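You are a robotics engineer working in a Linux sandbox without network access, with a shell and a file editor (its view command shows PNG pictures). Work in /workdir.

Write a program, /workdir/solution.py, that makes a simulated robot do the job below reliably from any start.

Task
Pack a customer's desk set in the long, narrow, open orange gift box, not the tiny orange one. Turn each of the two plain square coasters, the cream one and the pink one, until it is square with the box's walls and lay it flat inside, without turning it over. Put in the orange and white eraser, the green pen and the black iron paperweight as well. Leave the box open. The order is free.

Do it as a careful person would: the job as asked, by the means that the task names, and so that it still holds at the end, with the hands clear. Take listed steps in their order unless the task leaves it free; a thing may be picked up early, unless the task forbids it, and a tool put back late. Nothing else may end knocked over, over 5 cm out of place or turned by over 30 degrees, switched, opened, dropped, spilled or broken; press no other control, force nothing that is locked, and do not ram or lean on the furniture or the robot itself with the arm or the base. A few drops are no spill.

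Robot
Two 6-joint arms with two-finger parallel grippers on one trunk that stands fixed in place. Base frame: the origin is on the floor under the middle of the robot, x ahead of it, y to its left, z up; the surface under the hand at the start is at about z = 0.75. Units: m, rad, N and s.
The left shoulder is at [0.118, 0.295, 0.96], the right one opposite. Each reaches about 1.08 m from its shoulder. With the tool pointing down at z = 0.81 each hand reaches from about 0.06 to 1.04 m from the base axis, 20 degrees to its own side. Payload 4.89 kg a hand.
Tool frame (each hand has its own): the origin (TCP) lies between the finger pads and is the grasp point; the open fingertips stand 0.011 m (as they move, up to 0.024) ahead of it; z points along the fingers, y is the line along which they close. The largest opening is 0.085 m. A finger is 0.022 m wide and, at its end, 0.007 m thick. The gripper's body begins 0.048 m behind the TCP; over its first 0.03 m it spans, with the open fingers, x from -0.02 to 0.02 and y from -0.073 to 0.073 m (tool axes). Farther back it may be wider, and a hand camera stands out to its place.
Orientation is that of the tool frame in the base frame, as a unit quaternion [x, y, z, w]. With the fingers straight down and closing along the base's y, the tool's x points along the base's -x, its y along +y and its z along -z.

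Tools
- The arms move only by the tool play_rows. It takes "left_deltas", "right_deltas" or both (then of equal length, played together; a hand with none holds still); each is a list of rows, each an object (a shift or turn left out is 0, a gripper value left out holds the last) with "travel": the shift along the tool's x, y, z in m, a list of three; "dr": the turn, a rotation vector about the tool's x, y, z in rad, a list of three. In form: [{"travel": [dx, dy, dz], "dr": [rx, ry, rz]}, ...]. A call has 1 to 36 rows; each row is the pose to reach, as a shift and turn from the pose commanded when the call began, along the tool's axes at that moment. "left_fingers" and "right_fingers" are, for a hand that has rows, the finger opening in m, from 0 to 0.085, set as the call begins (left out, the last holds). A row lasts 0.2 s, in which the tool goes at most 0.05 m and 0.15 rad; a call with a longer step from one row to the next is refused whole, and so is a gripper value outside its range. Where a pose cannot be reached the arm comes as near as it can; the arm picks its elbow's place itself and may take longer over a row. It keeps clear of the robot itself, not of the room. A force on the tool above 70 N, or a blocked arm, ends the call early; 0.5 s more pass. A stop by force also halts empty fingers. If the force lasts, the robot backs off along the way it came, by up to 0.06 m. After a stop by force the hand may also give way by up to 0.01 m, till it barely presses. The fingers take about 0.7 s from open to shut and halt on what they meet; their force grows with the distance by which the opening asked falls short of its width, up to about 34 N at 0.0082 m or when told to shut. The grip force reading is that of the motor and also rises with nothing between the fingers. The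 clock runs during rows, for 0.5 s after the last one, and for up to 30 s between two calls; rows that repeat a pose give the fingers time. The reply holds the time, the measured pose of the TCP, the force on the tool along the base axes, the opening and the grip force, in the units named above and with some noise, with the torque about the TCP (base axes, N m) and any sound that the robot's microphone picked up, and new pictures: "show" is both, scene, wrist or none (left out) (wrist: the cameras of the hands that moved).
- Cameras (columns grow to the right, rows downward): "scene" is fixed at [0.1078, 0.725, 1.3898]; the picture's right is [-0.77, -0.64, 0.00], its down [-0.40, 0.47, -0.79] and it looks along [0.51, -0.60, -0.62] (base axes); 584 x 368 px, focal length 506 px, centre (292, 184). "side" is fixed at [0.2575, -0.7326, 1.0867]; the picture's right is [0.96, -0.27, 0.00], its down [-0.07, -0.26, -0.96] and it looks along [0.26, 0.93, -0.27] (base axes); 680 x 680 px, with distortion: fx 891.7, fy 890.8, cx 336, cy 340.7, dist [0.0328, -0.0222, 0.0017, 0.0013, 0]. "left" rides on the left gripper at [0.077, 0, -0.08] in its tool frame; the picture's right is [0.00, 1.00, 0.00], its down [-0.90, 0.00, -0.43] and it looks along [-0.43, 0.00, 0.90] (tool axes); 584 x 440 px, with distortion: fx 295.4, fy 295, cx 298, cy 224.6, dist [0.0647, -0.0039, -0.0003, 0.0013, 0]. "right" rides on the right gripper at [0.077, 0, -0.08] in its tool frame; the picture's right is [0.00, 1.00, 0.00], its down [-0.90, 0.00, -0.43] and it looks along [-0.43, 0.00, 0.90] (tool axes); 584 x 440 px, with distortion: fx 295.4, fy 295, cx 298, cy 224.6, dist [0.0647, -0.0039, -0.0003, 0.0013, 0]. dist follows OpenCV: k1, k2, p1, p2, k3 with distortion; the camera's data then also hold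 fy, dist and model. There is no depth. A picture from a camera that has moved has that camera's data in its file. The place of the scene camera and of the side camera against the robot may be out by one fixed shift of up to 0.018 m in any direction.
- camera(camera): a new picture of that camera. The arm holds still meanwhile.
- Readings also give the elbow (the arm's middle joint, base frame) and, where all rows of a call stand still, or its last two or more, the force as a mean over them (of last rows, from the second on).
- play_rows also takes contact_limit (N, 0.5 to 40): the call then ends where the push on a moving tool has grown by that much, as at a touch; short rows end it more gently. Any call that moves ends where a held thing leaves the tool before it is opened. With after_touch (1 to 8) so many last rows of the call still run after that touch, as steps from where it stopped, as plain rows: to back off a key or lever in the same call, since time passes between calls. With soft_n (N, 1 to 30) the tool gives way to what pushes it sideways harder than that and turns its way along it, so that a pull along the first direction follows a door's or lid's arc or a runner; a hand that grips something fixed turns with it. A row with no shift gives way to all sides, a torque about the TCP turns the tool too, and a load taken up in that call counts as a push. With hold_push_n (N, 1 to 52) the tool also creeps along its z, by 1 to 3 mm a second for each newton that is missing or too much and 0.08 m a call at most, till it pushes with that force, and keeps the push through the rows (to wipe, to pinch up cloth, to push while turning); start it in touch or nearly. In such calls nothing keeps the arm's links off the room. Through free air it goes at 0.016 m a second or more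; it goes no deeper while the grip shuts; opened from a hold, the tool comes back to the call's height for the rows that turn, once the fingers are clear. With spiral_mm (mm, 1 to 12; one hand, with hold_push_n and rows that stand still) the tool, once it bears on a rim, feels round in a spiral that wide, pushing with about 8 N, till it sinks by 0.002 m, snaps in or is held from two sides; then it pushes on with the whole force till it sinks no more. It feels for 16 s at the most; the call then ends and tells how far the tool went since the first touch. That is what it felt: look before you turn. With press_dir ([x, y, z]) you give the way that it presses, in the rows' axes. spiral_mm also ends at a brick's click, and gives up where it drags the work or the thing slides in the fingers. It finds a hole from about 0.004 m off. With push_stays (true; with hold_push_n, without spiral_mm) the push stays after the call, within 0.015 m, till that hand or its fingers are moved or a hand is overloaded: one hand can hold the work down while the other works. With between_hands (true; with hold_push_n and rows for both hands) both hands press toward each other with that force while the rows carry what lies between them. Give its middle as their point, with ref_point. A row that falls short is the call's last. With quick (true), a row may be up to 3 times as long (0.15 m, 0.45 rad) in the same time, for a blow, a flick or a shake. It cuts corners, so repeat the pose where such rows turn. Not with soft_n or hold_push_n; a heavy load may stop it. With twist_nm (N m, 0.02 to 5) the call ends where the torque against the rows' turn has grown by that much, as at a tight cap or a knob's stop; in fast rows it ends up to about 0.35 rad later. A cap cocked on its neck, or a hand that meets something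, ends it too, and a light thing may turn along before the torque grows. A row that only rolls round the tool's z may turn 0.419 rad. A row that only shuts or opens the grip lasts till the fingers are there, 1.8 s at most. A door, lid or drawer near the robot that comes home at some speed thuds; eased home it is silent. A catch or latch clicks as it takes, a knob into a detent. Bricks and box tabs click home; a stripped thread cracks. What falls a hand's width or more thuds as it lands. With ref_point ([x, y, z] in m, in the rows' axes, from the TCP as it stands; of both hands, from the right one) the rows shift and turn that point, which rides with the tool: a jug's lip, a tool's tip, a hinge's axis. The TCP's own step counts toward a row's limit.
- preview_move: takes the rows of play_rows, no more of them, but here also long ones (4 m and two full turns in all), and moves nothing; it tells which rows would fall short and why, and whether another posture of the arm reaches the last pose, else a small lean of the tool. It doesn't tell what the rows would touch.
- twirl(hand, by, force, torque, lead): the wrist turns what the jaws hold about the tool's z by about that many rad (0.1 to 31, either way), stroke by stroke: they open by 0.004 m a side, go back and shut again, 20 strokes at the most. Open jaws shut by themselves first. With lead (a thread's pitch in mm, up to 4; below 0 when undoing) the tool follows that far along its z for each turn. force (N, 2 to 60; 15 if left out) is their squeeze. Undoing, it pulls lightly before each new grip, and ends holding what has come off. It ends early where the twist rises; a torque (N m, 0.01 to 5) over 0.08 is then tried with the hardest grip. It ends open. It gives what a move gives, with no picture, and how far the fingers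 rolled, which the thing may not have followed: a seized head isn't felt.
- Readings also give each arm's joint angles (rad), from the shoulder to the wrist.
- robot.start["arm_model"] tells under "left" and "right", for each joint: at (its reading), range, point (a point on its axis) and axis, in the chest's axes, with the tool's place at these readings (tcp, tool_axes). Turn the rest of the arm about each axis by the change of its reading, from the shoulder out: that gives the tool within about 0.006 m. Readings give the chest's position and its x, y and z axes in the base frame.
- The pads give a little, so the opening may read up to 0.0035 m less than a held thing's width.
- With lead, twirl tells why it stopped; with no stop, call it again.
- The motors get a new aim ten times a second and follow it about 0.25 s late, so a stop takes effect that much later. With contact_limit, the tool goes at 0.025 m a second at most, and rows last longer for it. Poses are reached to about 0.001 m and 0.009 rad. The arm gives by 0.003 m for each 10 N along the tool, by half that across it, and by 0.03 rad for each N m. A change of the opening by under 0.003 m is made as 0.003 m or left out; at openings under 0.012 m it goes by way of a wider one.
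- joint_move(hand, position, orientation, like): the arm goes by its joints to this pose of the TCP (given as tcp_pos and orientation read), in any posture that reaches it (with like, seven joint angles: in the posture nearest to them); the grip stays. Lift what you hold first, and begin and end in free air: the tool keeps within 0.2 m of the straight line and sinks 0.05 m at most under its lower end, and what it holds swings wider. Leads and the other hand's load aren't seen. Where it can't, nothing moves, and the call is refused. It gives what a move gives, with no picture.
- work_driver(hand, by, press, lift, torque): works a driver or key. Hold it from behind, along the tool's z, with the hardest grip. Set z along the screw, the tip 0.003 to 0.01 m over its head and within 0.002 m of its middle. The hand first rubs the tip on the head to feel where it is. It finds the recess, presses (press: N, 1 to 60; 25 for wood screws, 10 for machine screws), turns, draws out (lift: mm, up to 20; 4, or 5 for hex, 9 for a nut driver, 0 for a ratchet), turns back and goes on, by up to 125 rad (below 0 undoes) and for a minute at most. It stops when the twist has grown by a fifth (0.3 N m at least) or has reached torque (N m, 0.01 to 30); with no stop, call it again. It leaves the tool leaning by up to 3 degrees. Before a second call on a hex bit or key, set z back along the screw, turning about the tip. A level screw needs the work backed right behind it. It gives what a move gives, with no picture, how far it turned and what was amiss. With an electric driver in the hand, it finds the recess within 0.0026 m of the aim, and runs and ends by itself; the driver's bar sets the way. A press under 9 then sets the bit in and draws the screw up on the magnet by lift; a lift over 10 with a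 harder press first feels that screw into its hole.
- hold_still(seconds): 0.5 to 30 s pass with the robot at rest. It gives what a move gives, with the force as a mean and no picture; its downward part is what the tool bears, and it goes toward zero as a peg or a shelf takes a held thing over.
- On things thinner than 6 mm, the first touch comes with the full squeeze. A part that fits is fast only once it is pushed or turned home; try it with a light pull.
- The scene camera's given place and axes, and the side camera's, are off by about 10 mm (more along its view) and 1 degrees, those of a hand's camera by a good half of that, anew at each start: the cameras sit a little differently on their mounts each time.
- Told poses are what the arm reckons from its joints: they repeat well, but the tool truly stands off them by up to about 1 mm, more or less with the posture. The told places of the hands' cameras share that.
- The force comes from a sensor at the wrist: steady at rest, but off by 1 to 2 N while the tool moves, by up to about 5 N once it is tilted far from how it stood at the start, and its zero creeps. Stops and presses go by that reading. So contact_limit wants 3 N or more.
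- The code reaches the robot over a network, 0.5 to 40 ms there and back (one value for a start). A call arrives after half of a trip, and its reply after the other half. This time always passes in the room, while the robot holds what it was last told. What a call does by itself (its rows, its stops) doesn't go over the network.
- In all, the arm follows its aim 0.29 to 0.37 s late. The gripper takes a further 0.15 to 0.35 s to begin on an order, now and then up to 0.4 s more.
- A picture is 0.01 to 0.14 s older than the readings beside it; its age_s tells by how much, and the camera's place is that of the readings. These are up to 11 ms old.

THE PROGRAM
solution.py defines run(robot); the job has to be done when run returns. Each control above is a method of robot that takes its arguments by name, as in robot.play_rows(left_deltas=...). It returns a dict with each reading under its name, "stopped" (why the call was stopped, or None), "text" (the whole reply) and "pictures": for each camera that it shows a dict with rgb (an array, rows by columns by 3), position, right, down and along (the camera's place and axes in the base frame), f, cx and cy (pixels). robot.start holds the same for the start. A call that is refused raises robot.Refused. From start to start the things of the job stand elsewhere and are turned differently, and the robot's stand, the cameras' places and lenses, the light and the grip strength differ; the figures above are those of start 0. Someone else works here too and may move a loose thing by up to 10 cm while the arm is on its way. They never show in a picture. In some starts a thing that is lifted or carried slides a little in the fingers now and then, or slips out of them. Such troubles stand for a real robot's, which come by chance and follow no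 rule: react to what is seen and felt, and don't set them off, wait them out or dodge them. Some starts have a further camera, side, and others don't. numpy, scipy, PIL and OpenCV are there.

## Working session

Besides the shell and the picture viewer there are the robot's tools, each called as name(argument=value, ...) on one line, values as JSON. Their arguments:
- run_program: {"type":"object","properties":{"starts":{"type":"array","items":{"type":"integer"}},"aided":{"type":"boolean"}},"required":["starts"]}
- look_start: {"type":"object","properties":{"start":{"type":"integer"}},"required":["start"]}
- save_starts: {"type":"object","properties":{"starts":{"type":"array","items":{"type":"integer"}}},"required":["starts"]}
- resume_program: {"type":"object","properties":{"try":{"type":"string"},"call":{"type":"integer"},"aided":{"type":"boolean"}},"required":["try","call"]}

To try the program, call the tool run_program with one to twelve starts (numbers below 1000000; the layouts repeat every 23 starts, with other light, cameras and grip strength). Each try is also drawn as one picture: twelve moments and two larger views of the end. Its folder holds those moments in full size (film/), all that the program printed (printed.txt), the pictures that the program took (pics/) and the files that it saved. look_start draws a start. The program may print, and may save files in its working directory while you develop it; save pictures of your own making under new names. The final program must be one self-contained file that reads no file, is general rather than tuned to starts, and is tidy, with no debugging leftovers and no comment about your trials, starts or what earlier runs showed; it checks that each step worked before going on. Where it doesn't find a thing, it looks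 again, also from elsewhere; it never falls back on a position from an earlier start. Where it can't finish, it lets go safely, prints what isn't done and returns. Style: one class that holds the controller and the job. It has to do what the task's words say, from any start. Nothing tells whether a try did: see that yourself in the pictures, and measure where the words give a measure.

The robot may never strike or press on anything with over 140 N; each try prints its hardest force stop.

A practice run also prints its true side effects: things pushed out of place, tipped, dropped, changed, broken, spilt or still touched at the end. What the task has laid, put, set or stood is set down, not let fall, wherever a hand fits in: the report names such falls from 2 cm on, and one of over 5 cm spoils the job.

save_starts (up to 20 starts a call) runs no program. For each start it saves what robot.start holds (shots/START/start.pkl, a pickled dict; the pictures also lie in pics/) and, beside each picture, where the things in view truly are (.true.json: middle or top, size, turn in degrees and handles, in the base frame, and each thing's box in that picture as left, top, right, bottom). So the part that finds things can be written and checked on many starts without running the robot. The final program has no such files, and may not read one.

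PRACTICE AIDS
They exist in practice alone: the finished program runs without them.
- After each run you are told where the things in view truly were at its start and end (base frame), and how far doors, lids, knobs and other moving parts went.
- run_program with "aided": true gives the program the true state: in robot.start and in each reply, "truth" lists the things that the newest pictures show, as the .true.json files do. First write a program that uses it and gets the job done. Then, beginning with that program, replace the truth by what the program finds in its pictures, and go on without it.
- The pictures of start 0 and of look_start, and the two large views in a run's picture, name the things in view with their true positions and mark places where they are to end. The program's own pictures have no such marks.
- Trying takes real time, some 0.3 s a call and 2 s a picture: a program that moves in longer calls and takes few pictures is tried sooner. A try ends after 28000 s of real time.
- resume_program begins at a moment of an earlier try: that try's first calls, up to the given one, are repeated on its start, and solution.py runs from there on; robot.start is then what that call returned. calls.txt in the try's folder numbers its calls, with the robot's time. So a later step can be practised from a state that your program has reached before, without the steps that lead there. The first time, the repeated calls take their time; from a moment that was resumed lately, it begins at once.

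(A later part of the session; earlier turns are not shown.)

```bash
cd /workdir; mkdir -p dev; cat > dev/summ.py <<'E'
import json,glob,pickle,sys
for s in range(40):
    try: st=pickle.load(open(f'shots/{s}/start.pkl','rb'))
    except Exception as e: continue
    T={}
    for f in glob.glob(f'shots/{s}/pics/*.true.json'):
        for t in json.load(open(f))['things']:
            if 'centre' in t: T[t['name']]=t
    print(s, list(st['pictures']), st['left_tcp_pos'], st['right_tcp_pos'])
    for n in ['small persimmon gift box','cream pulp coaster','pink pulp coaster','pen','eraser','iron paperweight']:
        t=T.get(n)
        print('   ',n, t and (t['centre'],t['size'],t['yaw'],t['tilt']))
E
python3 dev/summ.py; python3 -c "
import pickle
st=pickle.load(open('shots/0/start.pkl','rb'))
for k,v in st.items():
    if k!='pictures': print(k,v)
for c,p in st['pictures'].items(): print(c,{k:(v if k!='rgb' else v.shape) for k,v in p.items()})
"
```

```text
0 ['scene', 'right', 'left', 'side'] [0.5999, 0.5212, 1.0281] [0.5536, -0.0877, 1.0288]
    small persimmon gift box ([0.541, -0.211, 0.778], [0.202, 0.11, 0.056], -131.0, 0)
    cream pulp coaster ([0.544, 0.066, 0.751], [0.09, 0.09, 0.002], -172.0, 0)
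    pink pulp coaster ([0.511, 0.196, 0.751], [0.09, 0.09, 0.002], 8.0, 0)
    pen ([0.818, 0.347, 0.755], [0.142, 0.012, 0.01], -9.0, 0)
    eraser ([0.538, 0.456, 0.756], [0.062, 0.022, 0.012], -115.0, 0)
    iron paperweight ([0.696, 0.246, 0.77], [0.056, 0.056, 0.04], -44.0, 0)
1 ['scene', 'right', 'left', 'side'] [0.6619, 0.4593, 1.0083] [0.6078, -0.0739, 0.9974]
    small persimmon gift box None
    cream pulp coaster ([0.563, -0.073, 0.751], [0.09, 0.09, 0.002], 15.0, 0)
    pink pulp coaster ([0.501, 0.104, 0.751], [0.09, 0.09, 0.002], -96.0, 0)
    pen ([0.55, 0.211, 0.755], [0.142, 0.012, 0.01], 17.0, 0)
    eraser ([0.582, 0.492, 0.756], [0.062, 0.022, 0.012], 64.0, 0)
    iron paperweight ([0.742, 0.267, 0.77], [0.056, 0.056, 0.04], 17.0, 0)
2 ['scene', 'right', 'left', 'side'] [0.5886, 0.3019, 1.0062] [0.5341, -0.1698, 1.0531]
    small persimmon gift box ([0.563, -0.23, 0.778], [0.202, 0.11, 0.056], -57.0, 0)
    cream pulp coaster ([0.628, 0.042, 0.751], [0.09, 0.09, 0.002], 178.0, 0)
    pink pulp coaster ([0.528, 0.063, 0.751], [0.09, 0.09, 0.002], -86.0, 0)
    pen ([0.531, 0.167, 0.755], [0.142, 0.012, 0.01], 174.0, 0)
    eraser ([0.622, 0.248, 0.756], [0.062, 0.022, 0.012], -173.0, 0)
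    iron paperweight ([0.74, 0.188, 0.77], [0.056, 0.056, 0.04], -26.0, 0)
3 ['scene', 'right', 'left', 'side'] [0.5986, 0.3369, 1.0668] [0.5434, -0.1367, 1.0247]
    small persimmon gift box ([0.537, -0.334, 0.778], [0.202, 0.11, 0.056], -88.0, 0)
    cream pulp coaster ([0.564, -0.101, 0.751], [0.09, 0.09, 0.002], -23.0, 0)
    pink pulp coaster ([0.454, 0.066, 0.751], [0.09, 0.09, 0.002], -66.0, 0)
    pen ([0.431, 0.304, 0.755], [0.142, 0.012, 0.01], 84.0, 0)
    eraser ([0.576, 0.45, 0.756], [0.062, 0.022, 0.012], 57.0, 0)
    iron paperweight ([0.782, 0.24, 0.77], [0.056, 0.056, 0.04], 18.0, 0)
4 ['scene', 'right', 'left', 'side'] [0.5414, 0.2518, 1.0717] [0.5366, -0.1618, 1.0427]
    small persimmon gift box ([0.541, -0.294, 0.778], [0.202, 0.11, 0.056], -108.0, 0)
    cream pulp coaster ([0.616, -0.071, 0.751], [0.09, 0.09, 0.002], -35.0, 0)
    pink pulp coaster ([0.613, 0.069, 0.751], [0.09, 0.09, 0.002], 88.0, 0)
    pen ([0.684, 0.191, 0.755], [0.142, 0.012, 0.01], -172.0, 0)
    eraser ([0.534, 0.195, 0.756], [0.062, 0.022, 0.012], 9.0, 0)
    iron paperweight ([0.87, 0.23, 0.77], [0.056, 0.056, 0.04], 123.0, 0)
5 ['scene', 'right', 'left', 'side'] [0.5112, 0.3427, 1.0252] [0.5906, -0.1533, 1.0908]
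    small persimmon gift box ([0.539, -0.252, 0.778], [0.202, 0.11, 0.056], -177.0, 0)
    cream pulp coaster ([0.598, -0.065, 0.751], [0.09, 0.09, 0.002], 139.0, 0)
    pink pulp coaster ([0.593, 0.067, 0.751], [0.09, 0.09, 0.002], -78.0, 0)
    pen ([0.53, 0.22, 0.755], [0.142, 0.012, 0.01], 1.0, 0)
    eraser ([0.584, 0.154, 0.756], [0.062, 0.022, 0.012], 118.0, 0)
    iron paperweight ([0.794, 0.259, 0.77], [0.056, 0.056, 0.04], 57.0, 0)
6 ['scene', 'right', 'left', 'side'] [0.5085, 0.3722, 0.9825] [0.5535, -0.0906, 1.0699]
    small persimmon gift box ([0.51, -0.282, 0.778], [0.202, 0.11, 0.056], -84.0, 0)
    cream pulp coaster ([0.61, -0.052, 0.751], [0.09, 0.09, 0.002], -51.0, 0)
    pink pulp coaster ([0.625, 0.167, 0.751], [0.09, 0.09, 0.002], 88.0, 0)
    pen ([0.631, 0.261, 0.755], [0.142, 0.012, 0.01], -176.0, 0)
    eraser ([0.531, 0.214, 0.756], [0.062, 0.022, 0.012], 14.0, 0)
    iron paperweight ([0.831, 0.26, 0.77], [0.056, 0.056, 0.04], 149.0, 0)
7 ['scene', 'right', 'left', 'side'] [0.5783, 0.3904, 1.0671] [0.5448, -0.1321, 1.0764]
    small persimmon gift box ([0.561, -0.293, 0.778], [0.202, 0.11, 0.056], -120.0, 0)
    cream pulp coaster ([0.55, -0.03, 0.751], [0.09, 0.09, 0.002], 169.0, 0)
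    pink pulp coaster ([0.55, 0.081, 0.751], [0.09, 0.09, 0.002], 94.0, 0)
    pen ([0.676, 0.201, 0.755], [0.142, 0.012, 0.01], -37.0, 0)
    eraser ([0.569, 0.234, 0.756], [0.062, 0.022, 0.012], 126.0, 0)
    iron paperweight ([0.838, 0.257, 0.77], [0.056, 0.056, 0.04], 166.0, 0)
8 ['scene', 'right', 'left', 'side'] [0.6097, 0.3624, 1.03] [0.6256, -0.1725, 1.0487]
    small persimmon gift box None
    cream pulp coaster ([0.492, -0.09, 0.751], [0.09, 0.09, 0.002], -102.0, 0)
    pink pulp coaster ([0.524, 0.107, 0.751], [0.09, 0.09, 0.002], -26.0, 0)
    pen ([0.603, 0.182, 0.755], [0.142, 0.012, 0.01], 86.0, 0)
    eraser ([0.679, 0.261, 0.756], [0.062, 0.022, 0.012], -75.0, 0)
    iron paperweight ([0.814, 0.263, 0.77], [0.056, 0.056, 0.04], -136.0, 0)
9 ['scene', 'right', 'left', 'side'] [0.5207, 0.2074, 1.0848] [0.6207, -0.2244, 1.0097]
    small persimmon gift box ([0.549, -0.33, 0.778], [0.202, 0.11, 0.056], -119.0, 0)
    cream pulp coaster ([0.529, -0.127, 0.751], [0.09, 0.09, 0.002], 15.0, 0)
    pink pulp coaster ([0.591, 0.028, 0.751], [0.09, 0.09, 0.002], 120.0, 0)
    pen ([0.773, 0.122, 0.755], [0.142, 0.012, 0.01], -170.0, 0)
    eraser ([0.482, 0.359, 0.756], [0.062, 0.022, 0.012], 62.0, 0)
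    iron paperweight ([0.815, 0.227, 0.77], [0.056, 0.056, 0.04], -118.0, 0)
10 ['scene', 'right', 'left', 'side'] [0.6296, 0.3687, 0.9879] [0.5546, -0.0807, 1.0626]
    small persimmon gift box ([0.562, -0.241, 0.778], [0.202, 0.11, 0.056], -47.0, 0)
    cream pulp coaster ([0.554, -0.044, 0.751], [0.09, 0.09, 0.002], 101.0, 0)
    pink pulp coaster ([0.607, 0.124, 0.751], [0.09, 0.09, 0.002], -56.0, 0)
    pen ([0.683, 0.237, 0.755], [0.142, 0.012, 0.01], -146.0, 0)
    eraser ([0.51, 0.379, 0.756], [0.062, 0.022, 0.012], 159.0, 0)
    iron paperweight ([0.805, 0.29, 0.77], [0.056, 0.056, 0.04], -126.0, 0)
11 ['scene', 'right', 'left', 'side'] [0.6378, 0.3349, 0.9921] [0.5556, -0.0736, 1.0672]
    small persimmon gift box ([0.612, -0.233, 0.778], [0.202, 0.11, 0.056], 113.0, 0)
    cream pulp coaster ([0.589, -0.024, 0.751], [0.09, 0.09, 0.002], -97.0, 0)
    pink pulp coaster ([0.567, 0.098, 0.751], [0.09, 0.09, 0.002], -161.0, 0)
    pen ([0.589, 0.214, 0.755], [0.142, 0.012, 0.01], -22.0, 0)
    eraser ([0.558, 0.383, 0.756], [0.062, 0.022, 0.012], 154.0, 0)
    iron paperweight ([0.89, 0.262, 0.77], [0.056, 0.056, 0.04], 68.0, 0)
12 ['scene', 'right', 'left', 'side'] [0.6141, 0.3558, 1.0901] [0.6662, -0.1608, 1.0036]
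    small persimmon gift box None
    cream pulp coaster ([0.488, -0.109, 0.751], [0.09, 0.09, 0.002], 75.0, 0)
    pink pulp coaster ([0.526, 0.108, 0.751], [0.09, 0.09, 0.002], -160.0, 0)
    pen ([0.807, 0.273, 0.755], [0.142, 0.012, 0.01], -90.0, 0)
    eraser ([0.456, 0.266, 0.756], [0.062, 0.022, 0.012], 69.0, 0)
    iron paperweight ([0.558, 0.003, 0.77], [0.056, 0.056, 0.04], -130.0, 0)
13 ['scene', 'right', 'left', 'side'] [0.5366, 0.3576, 0.9876] [0.6454, -0.2157, 1.0442]
    small persimmon gift box ([0.599, -0.293, 0.778], [0.202, 0.11, 0.056], -82.0, 0)
    cream pulp coaster ([0.553, -0.028, 0.751], [0.09, 0.09, 0.002], 1.0, 0)
    pink pulp coaster ([0.497, 0.068, 0.751], [0.09, 0.09, 0.002], -84.0, 0)
    pen ([0.515, 0.176, 0.755], [0.142, 0.012, 0.01], -5.0, 0)
    eraser ([0.756, 0.269, 0.756], [0.062, 0.022, 0.012], -52.0, 0)
    iron paperweight ([0.866, 0.189, 0.77], [0.056, 0.056, 0.04], 16.0, 0)
14 ['scene', 'right', 'left', 'side'] [0.6269, 0.2966, 1.0849] [0.6561, -0.3246, 0.9961]
    small persimmon gift box ([0.587, -0.358, 0.778], [0.202, 0.11, 0.056], 89.0, 0)
    cream pulp coaster ([0.51, -0.172, 0.751], [0.09, 0.09, 0.002], 163.0, 0)
    pink pulp coaster ([0.501, -0.008, 0.751], [0.09, 0.09, 0.002], 91.0, 0)
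    pen ([0.596, 0.099, 0.755], [0.142, 0.012, 0.01], 168.0, 0)
    eraser ([0.496, 0.263, 0.756], [0.062, 0.022, 0.012], -112.0, 0)
    iron paperweight ([0.837, 0.188, 0.77], [0.056, 0.056, 0.04], -16.0, 0)
15 ['scene', 'right', 'left', 'side'] [0.555, 0.3234, 1.0441] [0.6047, -0.1882, 1.084]
    small persimmon gift box ([0.592, -0.301, 0.778], [0.202, 0.11, 0.056], 17.0, 0)
    cream pulp coaster ([0.662, -0.136, 0.751], [0.09, 0.09, 0.002], -104.0, 0)
    pink pulp coaster ([0.609, 0.063, 0.751], [0.09, 0.09, 0.002], -64.0, 0)
    pen ([0.877, 0.216, 0.755], [0.142, 0.012, 0.01], 7.0, 0)
    eraser ([0.543, 0.296, 0.756], [0.062, 0.022, 0.012], -17.0, 0)
    iron paperweight ([0.889, 0.141, 0.77], [0.056, 0.056, 0.04], 26.0, 0)
16 ['scene', 'right', 'left', 'side'] [0.5419, 0.4418, 1.0813] [0.5584, -0.0482, 1.0372]
    small persimmon gift box ([0.48, -0.191, 0.778], [0.202, 0.11, 0.056], 62.0, 0)
    cream pulp coaster ([0.565, -0.009, 0.751], [0.09, 0.09, 0.002], 173.0, 0)
    pink pulp coaster ([0.498, 0.12, 0.751], [0.09, 0.09, 0.002], -174.0, 0)
    pen ([0.721, 0.277, 0.755], [0.142, 0.012, 0.01], 51.0, 0)
    eraser ([0.442, 0.464, 0.756], [0.062, 0.022, 0.012], -112.0, 0)
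    iron paperweight ([0.817, 0.239, 0.77], [0.056, 0.056, 0.04], -90.0, 0)
17 ['scene', 'right', 'left', 'side'] [0.5245, 0.3842, 1.0528] [0.5528, -0.0933, 1.047]
    small persimmon gift box ([0.601, -0.218, 0.778], [0.202, 0.11, 0.056], 97.0, 0)
    cream pulp coaster ([0.584, -0.027, 0.751], [0.09, 0.09, 0.002], 65.0, 0)
    pink pulp coaster ([0.511, 0.146, 0.751], [0.09, 0.09, 0.002], 39.0, 0)
    pen ([0.617, 0.24, 0.755], [0.142, 0.012, 0.01], 162.0, 0)
    eraser ([0.547, 0.462, 0.756], [0.062, 0.022, 0.012], -64.0, 0)
    iron paperweight ([0.865, 0.367, 0.77], [0.056, 0.056, 0.04], -175.0, 0)
18 ['scene', 'right', 'left', 'side'] [0.5339, 0.3608, 0.9999] [0.5786, -0.1313, 1.0518]
    small persimmon gift box ([0.557, -0.211, 0.778], [0.202, 0.11, 0.056], -67.0, 0)
    cream pulp coaster ([0.543, -0.02, 0.751], [0.09, 0.09, 0.002], -51.0, 0)
    pink pulp coaster ([0.59, 0.14, 0.751], [0.09, 0.09, 0.002], -40.0, 0)
    pen ([0.485, 0.212, 0.755], [0.142, 0.012, 0.01], -75.0, 0)
    eraser ([0.521, 0.396, 0.756], [0.062, 0.022, 0.012], 178.0, 0)
    iron paperweight ([0.617, 0.253, 0.77], [0.056, 0.056, 0.04], 126.0, 0)
19 ['scene', 'right', 'left', 'side'] [0.6213, 0.3522, 1.0439] [0.5813, -0.1739, 0.9996]
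    small persimmon gift box ([0.628, -0.324, 0.778], [0.202, 0.11, 0.056], -105.0, 0)
    cream pulp coaster ([0.596, -0.129, 0.751], [0.09, 0.09, 0.002], 74.0, 0)
    pink pulp coaster ([0.588, 0.036, 0.751], [0.09, 0.09, 0.002], -156.0, 0)
    pen ([0.722, 0.158, 0.755], [0.142, 0.012, 0.01], -153.0, 0)
    eraser ([0.525, 0.247, 0.756], [0.062, 0.022, 0.012], 74.0, 0)
    iron paperweight ([0.821, 0.243, 0.77], [0.056, 0.056, 0.04], -173.0, 0)
20 ['scene', 'right', 'left', 'side'] [0.6525, 0.3881, 1.0544] [0.6077, -0.1684, 1.0147]
    small persimmon gift box ([0.517, -0.28, 0.778], [0.202, 0.11, 0.056], 54.0, 0)
    cream pulp coaster ([0.481, -0.08, 0.751], [0.09, 0.09, 0.002], -74.0, 0)
    pink pulp coaster ([0.556, 0.059, 0.751], [0.09, 0.09, 0.002], 127.0, 0)
    pen ([0.435, 0.184, 0.755], [0.142, 0.012, 0.01], 79.0, 0)
    eraser ([0.463, 0.423, 0.756], [0.062, 0.022, 0.012], 143.0, 0)
    iron paperweight ([0.738, 0.2, 0.77], [0.056, 0.056, 0.04], 139.0, 0)
21 ['scene', 'right', 'left', 'side'] [0.5513, 0.3206, 1.0661] [0.5476, -0.118, 1.091]
    small persimmon gift box ([0.594, -0.21, 0.778], [0.202, 0.11, 0.056], 39.0, 0)
    cream pulp coaster ([0.597, -0.041, 0.751], [0.09, 0.09, 0.002], 151.0, 0)
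    pink pulp coaster ([0.57, 0.083, 0.751], [0.09, 0.09, 0.002], 6.0, 0)
    pen ([0.677, 0.172, 0.755], [0.142, 0.012, 0.01], -178.0, 0)
    eraser ([0.618, 0.224, 0.756], [0.062, 0.022, 0.012], 90.0, 0)
    iron paperweight ([0.845, 0.233, 0.77], [0.056, 0.056, 0.04], 44.0, 0)
22 ['scene', 'right', 'left', 'side'] [0.6354, 0.4485, 0.9923] [0.5504, -0.1054, 1.0226]
    small persimmon gift box ([0.608, -0.216, 0.778], [0.202, 0.11, 0.056], -76.0, 0)
    cream pulp coaster ([0.651, -0.049, 0.751], [0.09, 0.09, 0.002], 89.0, 0)
    pink pulp coaster ([0.57, 0.086, 0.751], [0.09, 0.09, 0.002], 109.0, 0)
    pen ([0.6, 0.416, 0.755], [0.142, 0.012, 0.01], 84.0, 0)
    eraser ([0.698, 0.12, 0.756], [0.062, 0.022, 0.012], 99.0, 0)
    iron paperweight ([0.614, 0.198, 0.77], [0.056, 0.056, 0.04], 152.0, 0)
23 ['scene', 'right', 'left', 'side'] [0.6309, 0.4452, 1.0843] [0.5509, -0.1037, 1.0174]
    small persimmon gift box ([0.541, -0.211, 0.778], [0.202, 0.11, 0.056], -131.0, 0)
    cream pulp coaster ([0.544, 0.066, 0.751], [0.09, 0.09, 0.002], -172.0, 0)
    pink pulp coaster ([0.511, 0.196, 0.751], [0.09, 0.09, 0.002], 8.0, 0)
    pen ([0.818, 0.347, 0.755], [0.142, 0.012, 0.01], -9.0, 0)
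    eraser ([0.538, 0.456, 0.756], [0.062, 0.022, 0.012], -115.0, 0)
    iron paperweight ([0.696, 0.246, 0.77], [0.056, 0.056, 0.04], -44.0, 0)
24 ['scene', 'right', 'left', 'side'] [0.5827, 0.3836, 1.0847] [0.5511, -0.0979, 1.0656]
    small persimmon gift box ([0.457, -0.267, 0.778], [0.202, 0.11, 0.056], 87.0, 0)
    cream pulp coaster ([0.563, -0.073, 0.751], [0.09, 0.09, 0.002], 15.0, 0)
    pink pulp coaster ([0.501, 0.104, 0.751], [0.09, 0.09, 0.002], -96.0, 0)
    pen ([0.55, 0.211, 0.755], [0.142, 0.012, 0.01], 17.0, 0)
    eraser ([0.582, 0.492, 0.756], [0.062, 0.022, 0.012], 64.0, 0)
    iron paperweight ([0.742, 0.267, 0.77], [0.056, 0.056, 0.04], 17.0, 0)
25 ['scene', 'right', 'left', 'side'] [0.5746, 0.3361, 1.0375] [0.5471, -0.1211, 1.0267]
    small persimmon gift box ([0.563, -0.23, 0.778], [0.202, 0.11, 0.056], -57.0, 0)
    cream pulp coaster ([0.628, 0.042, 0.751], [0.09, 0.09, 0.002], 178.0, 0)
    pink pulp coaster ([0.528, 0.063, 0.751], [0.09, 0.09, 0.002], -86.0, 0)
    pen ([0.531, 0.167, 0.755], [0.142, 0.012, 0.01], 174.0, 0)
    eraser ([0.622, 0.248, 0.756], [0.062, 0.022, 0.012], -173.0, 0)
    iron paperweight ([0.74, 0.188, 0.77], [0.056, 0.056, 0.04], -26.0, 0)
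26 ['scene', 'right', 'left', 'side'] [0.5763, 0.3696, 1.001] [0.6236, -0.1171, 1.049]
    small persimmon gift box None
    cream pulp coaster ([0.564, -0.101, 0.751], [0.09, 0.09, 0.002], -23.0, 0)
    pink pulp coaster ([0.454, 0.066, 0.751], [0.09, 0.09, 0.002], -66.0, 0)
    pen ([0.431, 0.304, 0.755], [0.142, 0.012, 0.01], 84.0, 0)
    eraser ([0.576, 0.45, 0.756], [0.062, 0.022, 0.012], 57.0, 0)
    iron paperweight ([0.782, 0.24, 0.77], [0.056, 0.056, 0.04], 18.0, 0)
27 ['scene', 'right', 'left', 'side'] [0.6771, 0.2942, 1.0237] [0.5361, -0.164, 1.0915]
    small persimmon gift box ([0.541, -0.294, 0.778], [0.202, 0.11, 0.056], -108.0, 0)
    cream pulp coaster ([0.616, -0.071, 0.751], [0.09, 0.09, 0.002], -35.0, 0)
    pink pulp coaster ([0.613, 0.069, 0.751], [0.09, 0.09, 0.002], 88.0, 0)
    pen ([0.684, 0.191, 0.755], [0.142, 0.012, 0.01], -172.0, 0)
    eraser ([0.534, 0.195, 0.756], [0.062, 0.022, 0.012], 9.0, 0)
    iron paperweight ([0.87, 0.23, 0.77], [0.056, 0.056, 0.04], 123.0, 0)
28 ['scene', 'right', 'left', 'side'] [0.6966, 0.375, 0.9928] [0.679, -0.1641, 0.983]
    small persimmon gift box ([0.539, -0.252, 0.778], [0.202, 0.11, 0.056], -177.0, 0)
    cream pulp coaster ([0.598, -0.065, 0.751], [0.09, 0.09, 0.002], 139.0, 0)
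    pink pulp coaster ([0.593, 0.067, 0.751], [0.09, 0.09, 0.002], -78.0, 0)
    pen ([0.53, 0.22, 0.755], [0.142, 0.012, 0.01], 1.0, 0)
    eraser ([0.584, 0.154, 0.756], [0.062, 0.022, 0.012], 118.0, 0)
    iron paperweight ([0.794, 0.259, 0.77], [0.056, 0.056, 0.04], 57.0, 0)
29 ['scene', 'right', 'left', 'side'] [0.5709, 0.2942, 1.0876] [0.6461, -0.2018, 1.048]
    small persimmon gift box ([0.51, -0.282, 0.778], [0.202, 0.11, 0.056], -84.0, 0)
    cream pulp coaster ([0.61, -0.052, 0.751], [0.09, 0.09, 0.002], -51.0, 0)
    pink pulp coaster ([0.625, 0.167, 0.751], [0.09, 0.09, 0.002], 88.0, 0)
    pen ([0.631, 0.261, 0.755], [0.142, 0.012, 0.01], -176.0, 0)
    eraser ([0.531, 0.214, 0.756], [0.062, 0.022, 0.012], 14.0, 0)
    iron paperweight ([0.831, 0.26, 0.77], [0.056, 0.056, 0.04], 149.0, 0)
30 ['scene', 'right', 'left', 'side'] [0.684, 0.4176, 1.042] [0.623, -0.2471, 1.0322]
    small persimmon gift box ([0.561, -0.293, 0.778], [0.202, 0.11, 0.056], -120.0, 0)
    cream pulp coaster ([0.55, -0.03, 0.751], [0.09, 0.09, 0.002], 169.0, 0)
    pink pulp coaster ([0.55, 0.081, 0.751], [0.09, 0.09, 0.002], 94.0, 0)
    pen ([0.676, 0.201, 0.755], [0.142, 0.012, 0.01], -37.0, 0)
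    eraser ([0.569, 0.234, 0.756], [0.062, 0.022, 0.012], 126.0, 0)
    iron paperweight ([0.838, 0.257, 0.77], [0.056, 0.056, 0.04], 166.0, 0)
31 ['scene', 'right', 'left', 'side'] [0.6497, 0.3342, 1.0437] [0.5796, -0.228, 1.0084]
    small persimmon gift box ([0.478, -0.294, 0.778], [0.202, 0.11, 0.056], -71.0, 0)
    cream pulp coaster ([0.492, -0.09, 0.751], [0.09, 0.09, 0.002], -102.0, 0)
    pink pulp coaster ([0.524, 0.107, 0.751], [0.09, 0.09, 0.002], -26.0, 0)
    pen ([0.603, 0.182, 0.755], [0.142, 0.012, 0.01], 86.0, 0)
    eraser ([0.679, 0.261, 0.756], [0.062, 0.022, 0.012], -75.0, 0)
    iron paperweight ([0.814, 0.263, 0.77], [0.056, 0.056, 0.04], -136.0, 0)
32 ['scene', 'right', 'left', 'side'] [0.6282, 0.253, 1.0418] [0.6174, -0.1494, 0.989]
    small persimmon gift box ([0.549, -0.33, 0.778], [0.202, 0.11, 0.056], -119.0, 0)
    cream pulp coaster ([0.529, -0.127, 0.751], [0.09, 0.09, 0.002], 15.0, 0)
    pink pulp coaster ([0.591, 0.028, 0.751], [0.09, 0.09, 0.002], 120.0, 0)
    pen ([0.773, 0.122, 0.755], [0.142, 0.012, 0.01], -170.0, 0)
    eraser ([0.482, 0.359, 0.756], [0.062, 0.022, 0.012], 62.0, 0)
    iron paperweight ([0.815, 0.227, 0.77], [0.056, 0.056, 0.04], -118.0, 0)
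33 ['scene', 'right', 'left', 'side'] [0.6602, 0.4378, 1.0026] [0.5407, -0.1476, 1.0659]
    small persimmon gift box ([0.562, -0.241, 0.778], [0.202, 0.11, 0.056], -47.0, 0)
    cream pulp coaster ([0.554, -0.044, 0.751], [0.09, 0.09, 0.002], 101.0, 0)
    pink pulp coaster ([0.607, 0.124, 0.751], [0.09, 0.09, 0.002], -56.0, 0)
    pen ([0.683, 0.237, 0.755], [0.142, 0.012, 0.01], -146.0, 0)
    eraser ([0.51, 0.379, 0.756], [0.062, 0.022, 0.012], 159.0, 0)
    iron paperweight ([0.805, 0.29, 0.77], [0.056, 0.056, 0.04], -126.0, 0)
34 ['scene', 'right', 'left', 'side'] [0.5775, 0.3511, 0.9942] [0.5506, -0.1041, 1.0914]
    small persimmon gift box ([0.612, -0.233, 0.778], [0.202, 0.11, 0.056], 113.0, 0)
    cream pulp coaster ([0.589, -0.024, 0.751], [0.09, 0.09, 0.002], -97.0, 0)
    pink pulp coaster ([0.567, 0.098, 0.751], [0.09, 0.09, 0.002], -161.0, 0)
    pen ([0.589, 0.214, 0.755], [0.142, 0.012, 0.01], -22.0, 0)
    eraser ([0.558, 0.383, 0.756], [0.062, 0.022, 0.012], 154.0, 0)
    iron paperweight ([0.89, 0.262, 0.77], [0.056, 0.056, 0.04], 68.0, 0)
35 ['scene', 'right', 'left', 'side'] [0.6214, 0.353, 1.0047] [0.5815, -0.1598, 1.0456]
    small persimmon gift box None
    cream pulp coaster ([0.488, -0.109, 0.751], [0.09, 0.09, 0.002], 75.0, 0)
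    pink pulp coaster ([0.526, 0.108, 0.751], [0.09, 0.09, 0.002], -160.0, 0)
    pen ([0.807, 0.273, 0.755], [0.142, 0.012, 0.01], -90.0, 0)
    eraser ([0.456, 0.266, 0.756], [0.062, 0.022, 0.012], 69.0, 0)
    iron paperweight ([0.558, 0.003, 0.77], [0.056, 0.056, 0.04], -130.0, 0)
36 ['scene', 'right', 'left', 'side'] [0.6263, 0.3943, 1.0758] [0.6496, -0.1762, 1.0513]
    small persimmon gift box ([0.599, -0.293, 0.778], [0.202, 0.11, 0.056], -82.0, 0)
    cream pulp coaster ([0.553, -0.028, 0.751], [0.09, 0.09, 0.002], 1.0, 0)
    pink pulp coaster ([0.497, 0.068, 0.751], [0.09, 0.09, 0.002], -84.0, 0)
    pen ([0.515, 0.176, 0.755], [0.142, 0.012, 0.01], -5.0, 0)
    eraser ([0.756, 0.269, 0.756], [0.062, 0.022, 0.012], -52.0, 0)
    iron paperweight ([0.866, 0.189, 0.77], [0.056, 0.056, 0.04], 16.0, 0)
37 ['scene', 'right', 'left', 'side'] [0.6201, 0.2504, 1.0262] [0.6172, -0.2554, 1.025]
    small persimmon gift box ([0.587, -0.358, 0.778], [0.202, 0.11, 0.056], 89.0, 0)
    cream pulp coaster ([0.51, -0.172, 0.751], [0.09, 0.09, 0.002], 163.0, 0)
    pink pulp coaster ([0.501, -0.008, 0.751], [0.09, 0.09, 0.002], 91.0, 0)
    pen ([0.596, 0.099, 0.755], [0.142, 0.012, 0.01], 168.0, 0)
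    eraser ([0.496, 0.263, 0.756], [0.062, 0.022, 0.012], -112.0, 0)
    iron paperweight ([0.837, 0.188, 0.77], [0.056, 0.056, 0.04], -16.0, 0)
38 ['scene', 'right', 'left', 'side'] [0.6107, 0.265, 0.9892] [0.5316, -0.1781, 1.0212]
    small persimmon gift box ([0.592, -0.301, 0.778], [0.202, 0.11, 0.056], 17.0, 0)
    cream pulp coaster ([0.662, -0.136, 0.751], [0.09, 0.09, 0.002], -104.0, 0)
    pink pulp coaster ([0.609, 0.063, 0.751], [0.09, 0.09, 0.002], -64.0, 0)
    pen ([0.877, 0.216, 0.755], [0.142, 0.012, 0.01], 7.0, 0)
    eraser ([0.543, 0.296, 0.756], [0.062, 0.022, 0.012], -17.0, 0)
    iron paperweight ([0.889, 0.141, 0.77], [0.056, 0.056, 0.04], 26.0, 0)
39 ['scene', 'right', 'left', 'side'] [0.6578, 0.459, 1.0488] [0.5977, -0.0641, 1.0078]
    small persimmon gift box ([0.48, -0.191, 0.778], [0.202, 0.11, 0.056], 62.0, 0)
    cream pulp coaster ([0.565, -0.009, 0.751], [0.09, 0.09, 0.002], 173.0, 0)
    pink pulp coaster ([0.498, 0.12, 0.751], [0.09, 0.09, 0.002], -174.0, 0)
    pen ([0.721, 0.277, 0.755], [0.142, 0.012, 0.01], 51.0, 0)
    eraser ([0.442, 0.464, 0.756], [0.062, 0.022, 0.012], -112.0, 0)
    iron paperweight ([0.817, 0.239, 0.77], [0.056, 0.056, 0.04], -90.0, 0)
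stopped None
text t: 0.0
left_tcp_pos: [0.5999, 0.5212, 1.0281]
left_orientation: [0.0, 1.0, 0.0, 0.0]
left_ft_force: [0.0, 0.0, 0.0]
left_torque: [0.0, 0.0, 0.0]
left_width: 0.0852
left_grip_force: 0.1
left_joint angles: [-0.433, 0.134, 0.0, 1.724, 1.859, 1.571, -0.433]
left_elbow: [0.1141, 0.437, 1.3812]
right_tcp_pos: [0.5536, -0.0877, 1.0288]
right_orientation: [0.0, 1.0, 0.0, 0.0]
right_ft_force: [0.0, 0.0, 0.0]
right_torque: [0.0, 0.0, 0.0]
right_width: 0.0852
right_grip_force: 0.1
right_joint angles: [0.365, 0.241, 0.0, 1.593, 1.836, 1.571, 0.367]
right_elbow: [0.1519, -0.377, 1.3731]
chest position: [0.0001, -0.0001, 0.9601]
chest axes: [[1.0, -0.0002, 0.0], [0.0002, 1.0, 0.0], [0.0, 0.0, 1.0]]
t 0.0
left_tcp_pos [0.5999, 0.5212, 1.0281]
left_orientation [0.0, 1.0, 0.0, 0.0]
left_ft_force [0.0, 0.0, 0.0]
left_torque [0.0, 0.0, 0.0]
left_width 0.0852
left_grip_force 0.1
left_joint angles [-0.433, 0.134, 0.0, 1.724, 1.859, 1.571, -0.433]
left_elbow [0.1141, 0.437, 1.3812]
right_tcp_pos [0.5536, -0.0877, 1.0288]
right_orientation [0.0, 1.0, 0.0, 0.0]
right_ft_force [0.0, 0.0, 0.0]
right_torque [0.0, 0.0, 0.0]
right_width 0.0852
right_grip_force 0.1
right_joint angles [0.365, 0.241, 0.0, 1.593, 1.836, 1.571, 0.367]
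right_elbow [0.1519, -0.377, 1.3731]
chest position [0.0001, -0.0001, 0.9601]
chest axes [[1.0, -0.0002, 0.0], [0.0002, 1.0, 0.0], [0.0, 0.0, 1.0]]
arm_model {'left': {'at': [-0.43267, 0.13369, 0.0, 1.72421, 1.85825, 1.56992, -0.43337], 'range': [[-2.96706, 2.96706], [-1.65806, 1.95477], [0.0, 0.0], [0.03491, 2.86234], [-1.15192, 4.76475], [-2.96706, 2.96706], [-3.05433, 3.05433]], 'point': [[0.06, 0.42, 0.0], [0.1179, 0.2947, 0.0], [0.1179, 0.2947, 0.0], [0.1144, 0.4374, 0.4212], [0.4557, 0.5951, 0.3102], [0.5089, 0.4798, 0.3102], [0.5998, 0.5216, 0.2102]], 'axis': [[0.0, 0.0, -1.0], [-0.4193, 0.9078, 0.0], [0.0, 0.0, 0.0], [-0.4193, 0.9078, 0.0], [0.4193, -0.9078, 0.0], [0.9078, 0.4193, 0.0004], [-0.0007, 0.0006, 1.0]], 'slides': [False, False, False, False, False, False, False], 'tcp': [0.5999, 0.5216, 0.0682], 'tool_axes': [[-1.0, 0.0006, -0.0007], [0.0006, 1.0, -0.0006], [0.0007, -0.0006, -1.0]]}, 'right': {'at': [0.3653, 0.24016, 0.0, 1.59418, 1.83539, 1.57045, 0.36565], 'range': [[-2.96706, 2.96706], [-1.65806, 1.95477], [0.0, 0.0], [0.03491, 2.86234], [-1.15192, 4.76475], [-2.96706, 2.96706], [-3.05433, 3.05433]], 'point': [[0.06, -0.42, 0.0], [0.0107, -0.2911, 0.0], [0.0107, -0.2911, 0.0], [0.1519, -0.3774, 0.4128], [0.5054, -0.2422, 0.3107], [0.4601, -0.1235, 0.3107], [0.5535, -0.0877, 0.2108]], 'axis': [[0.0, 0.0, 1.0], [-0.3572, 0.934, 0.0], [0.0, 0.0, 0.0], [-0.3572, 0.934, 0.0], [0.3572, -0.934, 0.0], [-0.934, -0.3572, -0.0011], [0.0008, 0.0008, -1.0]], 'slides': [False, False, False, False, False, False, False], 'tcp': [0.5537, -0.0876, 0.0688], 'tool_axes': [[-1.0, 0.0004, -0.0008], [0.0004, 1.0, 0.0008], [0.0008, 0.0008, -1.0]]}}
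scene {'position': array([0.1078, 0.725 , 1.3898]), 'right': array([-0.7655, -0.6434,  0.    ]), 'down': array([-0.3978,  0.4733, -0.786 ]), 'along': array([ 0.5057, -0.6017, -0.6182]), 'f': 505.5, 'cx': 292.0, 'cy': 184.0, 'age_s': 0.069, 'rgb': (368, 584, 3)}
right {'position': array([ 0.4765, -0.0874,  1.1085]), 'right': array([7.e-04, 1.e+00, 8.e-04]), 'down': array([ 0.9023, -0.001 ,  0.431 ]), 'along': array([ 4.310e-01,  5.000e-04, -9.023e-01]), 'f': 295.4, 'cx': 298.0, 'cy': 224.6, 'fy': 295.0, 'dist': array([ 0.0647, -0.0039, -0.0003,  0.0013,  0.    ]), 'model': 'radial', 'age_s': 0.038, 'rgb': (440, 584, 3)}
left {'position': array([0.5233, 0.5214, 1.1085]), 'right': array([ 1.2e-03,  1.0e+00, -6.0e-04]), 'down': array([ 9.025e-01, -8.000e-04,  4.307e-01]), 'along': array([ 0.4307, -0.0011, -0.9025]), 'f': 295.4, 'cx': 298.0, 'cy': 224.6, 'fy': 295.0, 'dist': array([ 0.0647, -0.0039, -0.0003,  0.0013,  0.    ]), 'model': 'radial', 'age_s': 0.039, 'rgb': (440, 584, 3)}
side {'position': array([ 0.2575, -0.7326,  1.0867]), 'right': array([ 0.9632, -0.2689,  0.    ]), 'down': array([-0.0738, -0.2644, -0.9616]), 'along': array([ 0.2586,  0.9262, -0.2746]), 'f': 891.7, 'cx': 336.0, 'cy': 340.7, 'fy': 890.8, 'dist': array([ 0.0328, -0.0222,  0.0017,  0.0013,  0.    ]), 'model': 'radial', 'age_s': 0.055, 'rgb': (680, 680, 3)}
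```

```bash
cd /workdir; cat > dev/mont.py <<'E'
import pickle,sys,numpy as np,cv2
def load(s): return pickle.load(open(f'shots/{s}/start.pkl','rb'))
for g in range(0,24,4):
    rows=[]
    for s in range(g,g+4):
        st=load(s); ims=[]
        for c in ['scene','right','left']:
            im=st['pictures'][c]['rgb']
            im=cv2.resize(im,(584,int(im.shape[0]*584/im.shape[1])))
            im=np.pad(im,((0,max(0,440-im.shape[0])),(0,0),(0,0)))[:440]
            ims.append(im)
        r=np.hstack(ims).copy(); cv2.putText(r,str(s),(10,420),0,1,(255,255,0),2); rows.append(r)
    cv2.imwrite(f'dev/m{g}.jpg',np.vstack(rows)[...,::-1],[1,90])
E
python3 dev/mont.py
```

```text
(no output)
```

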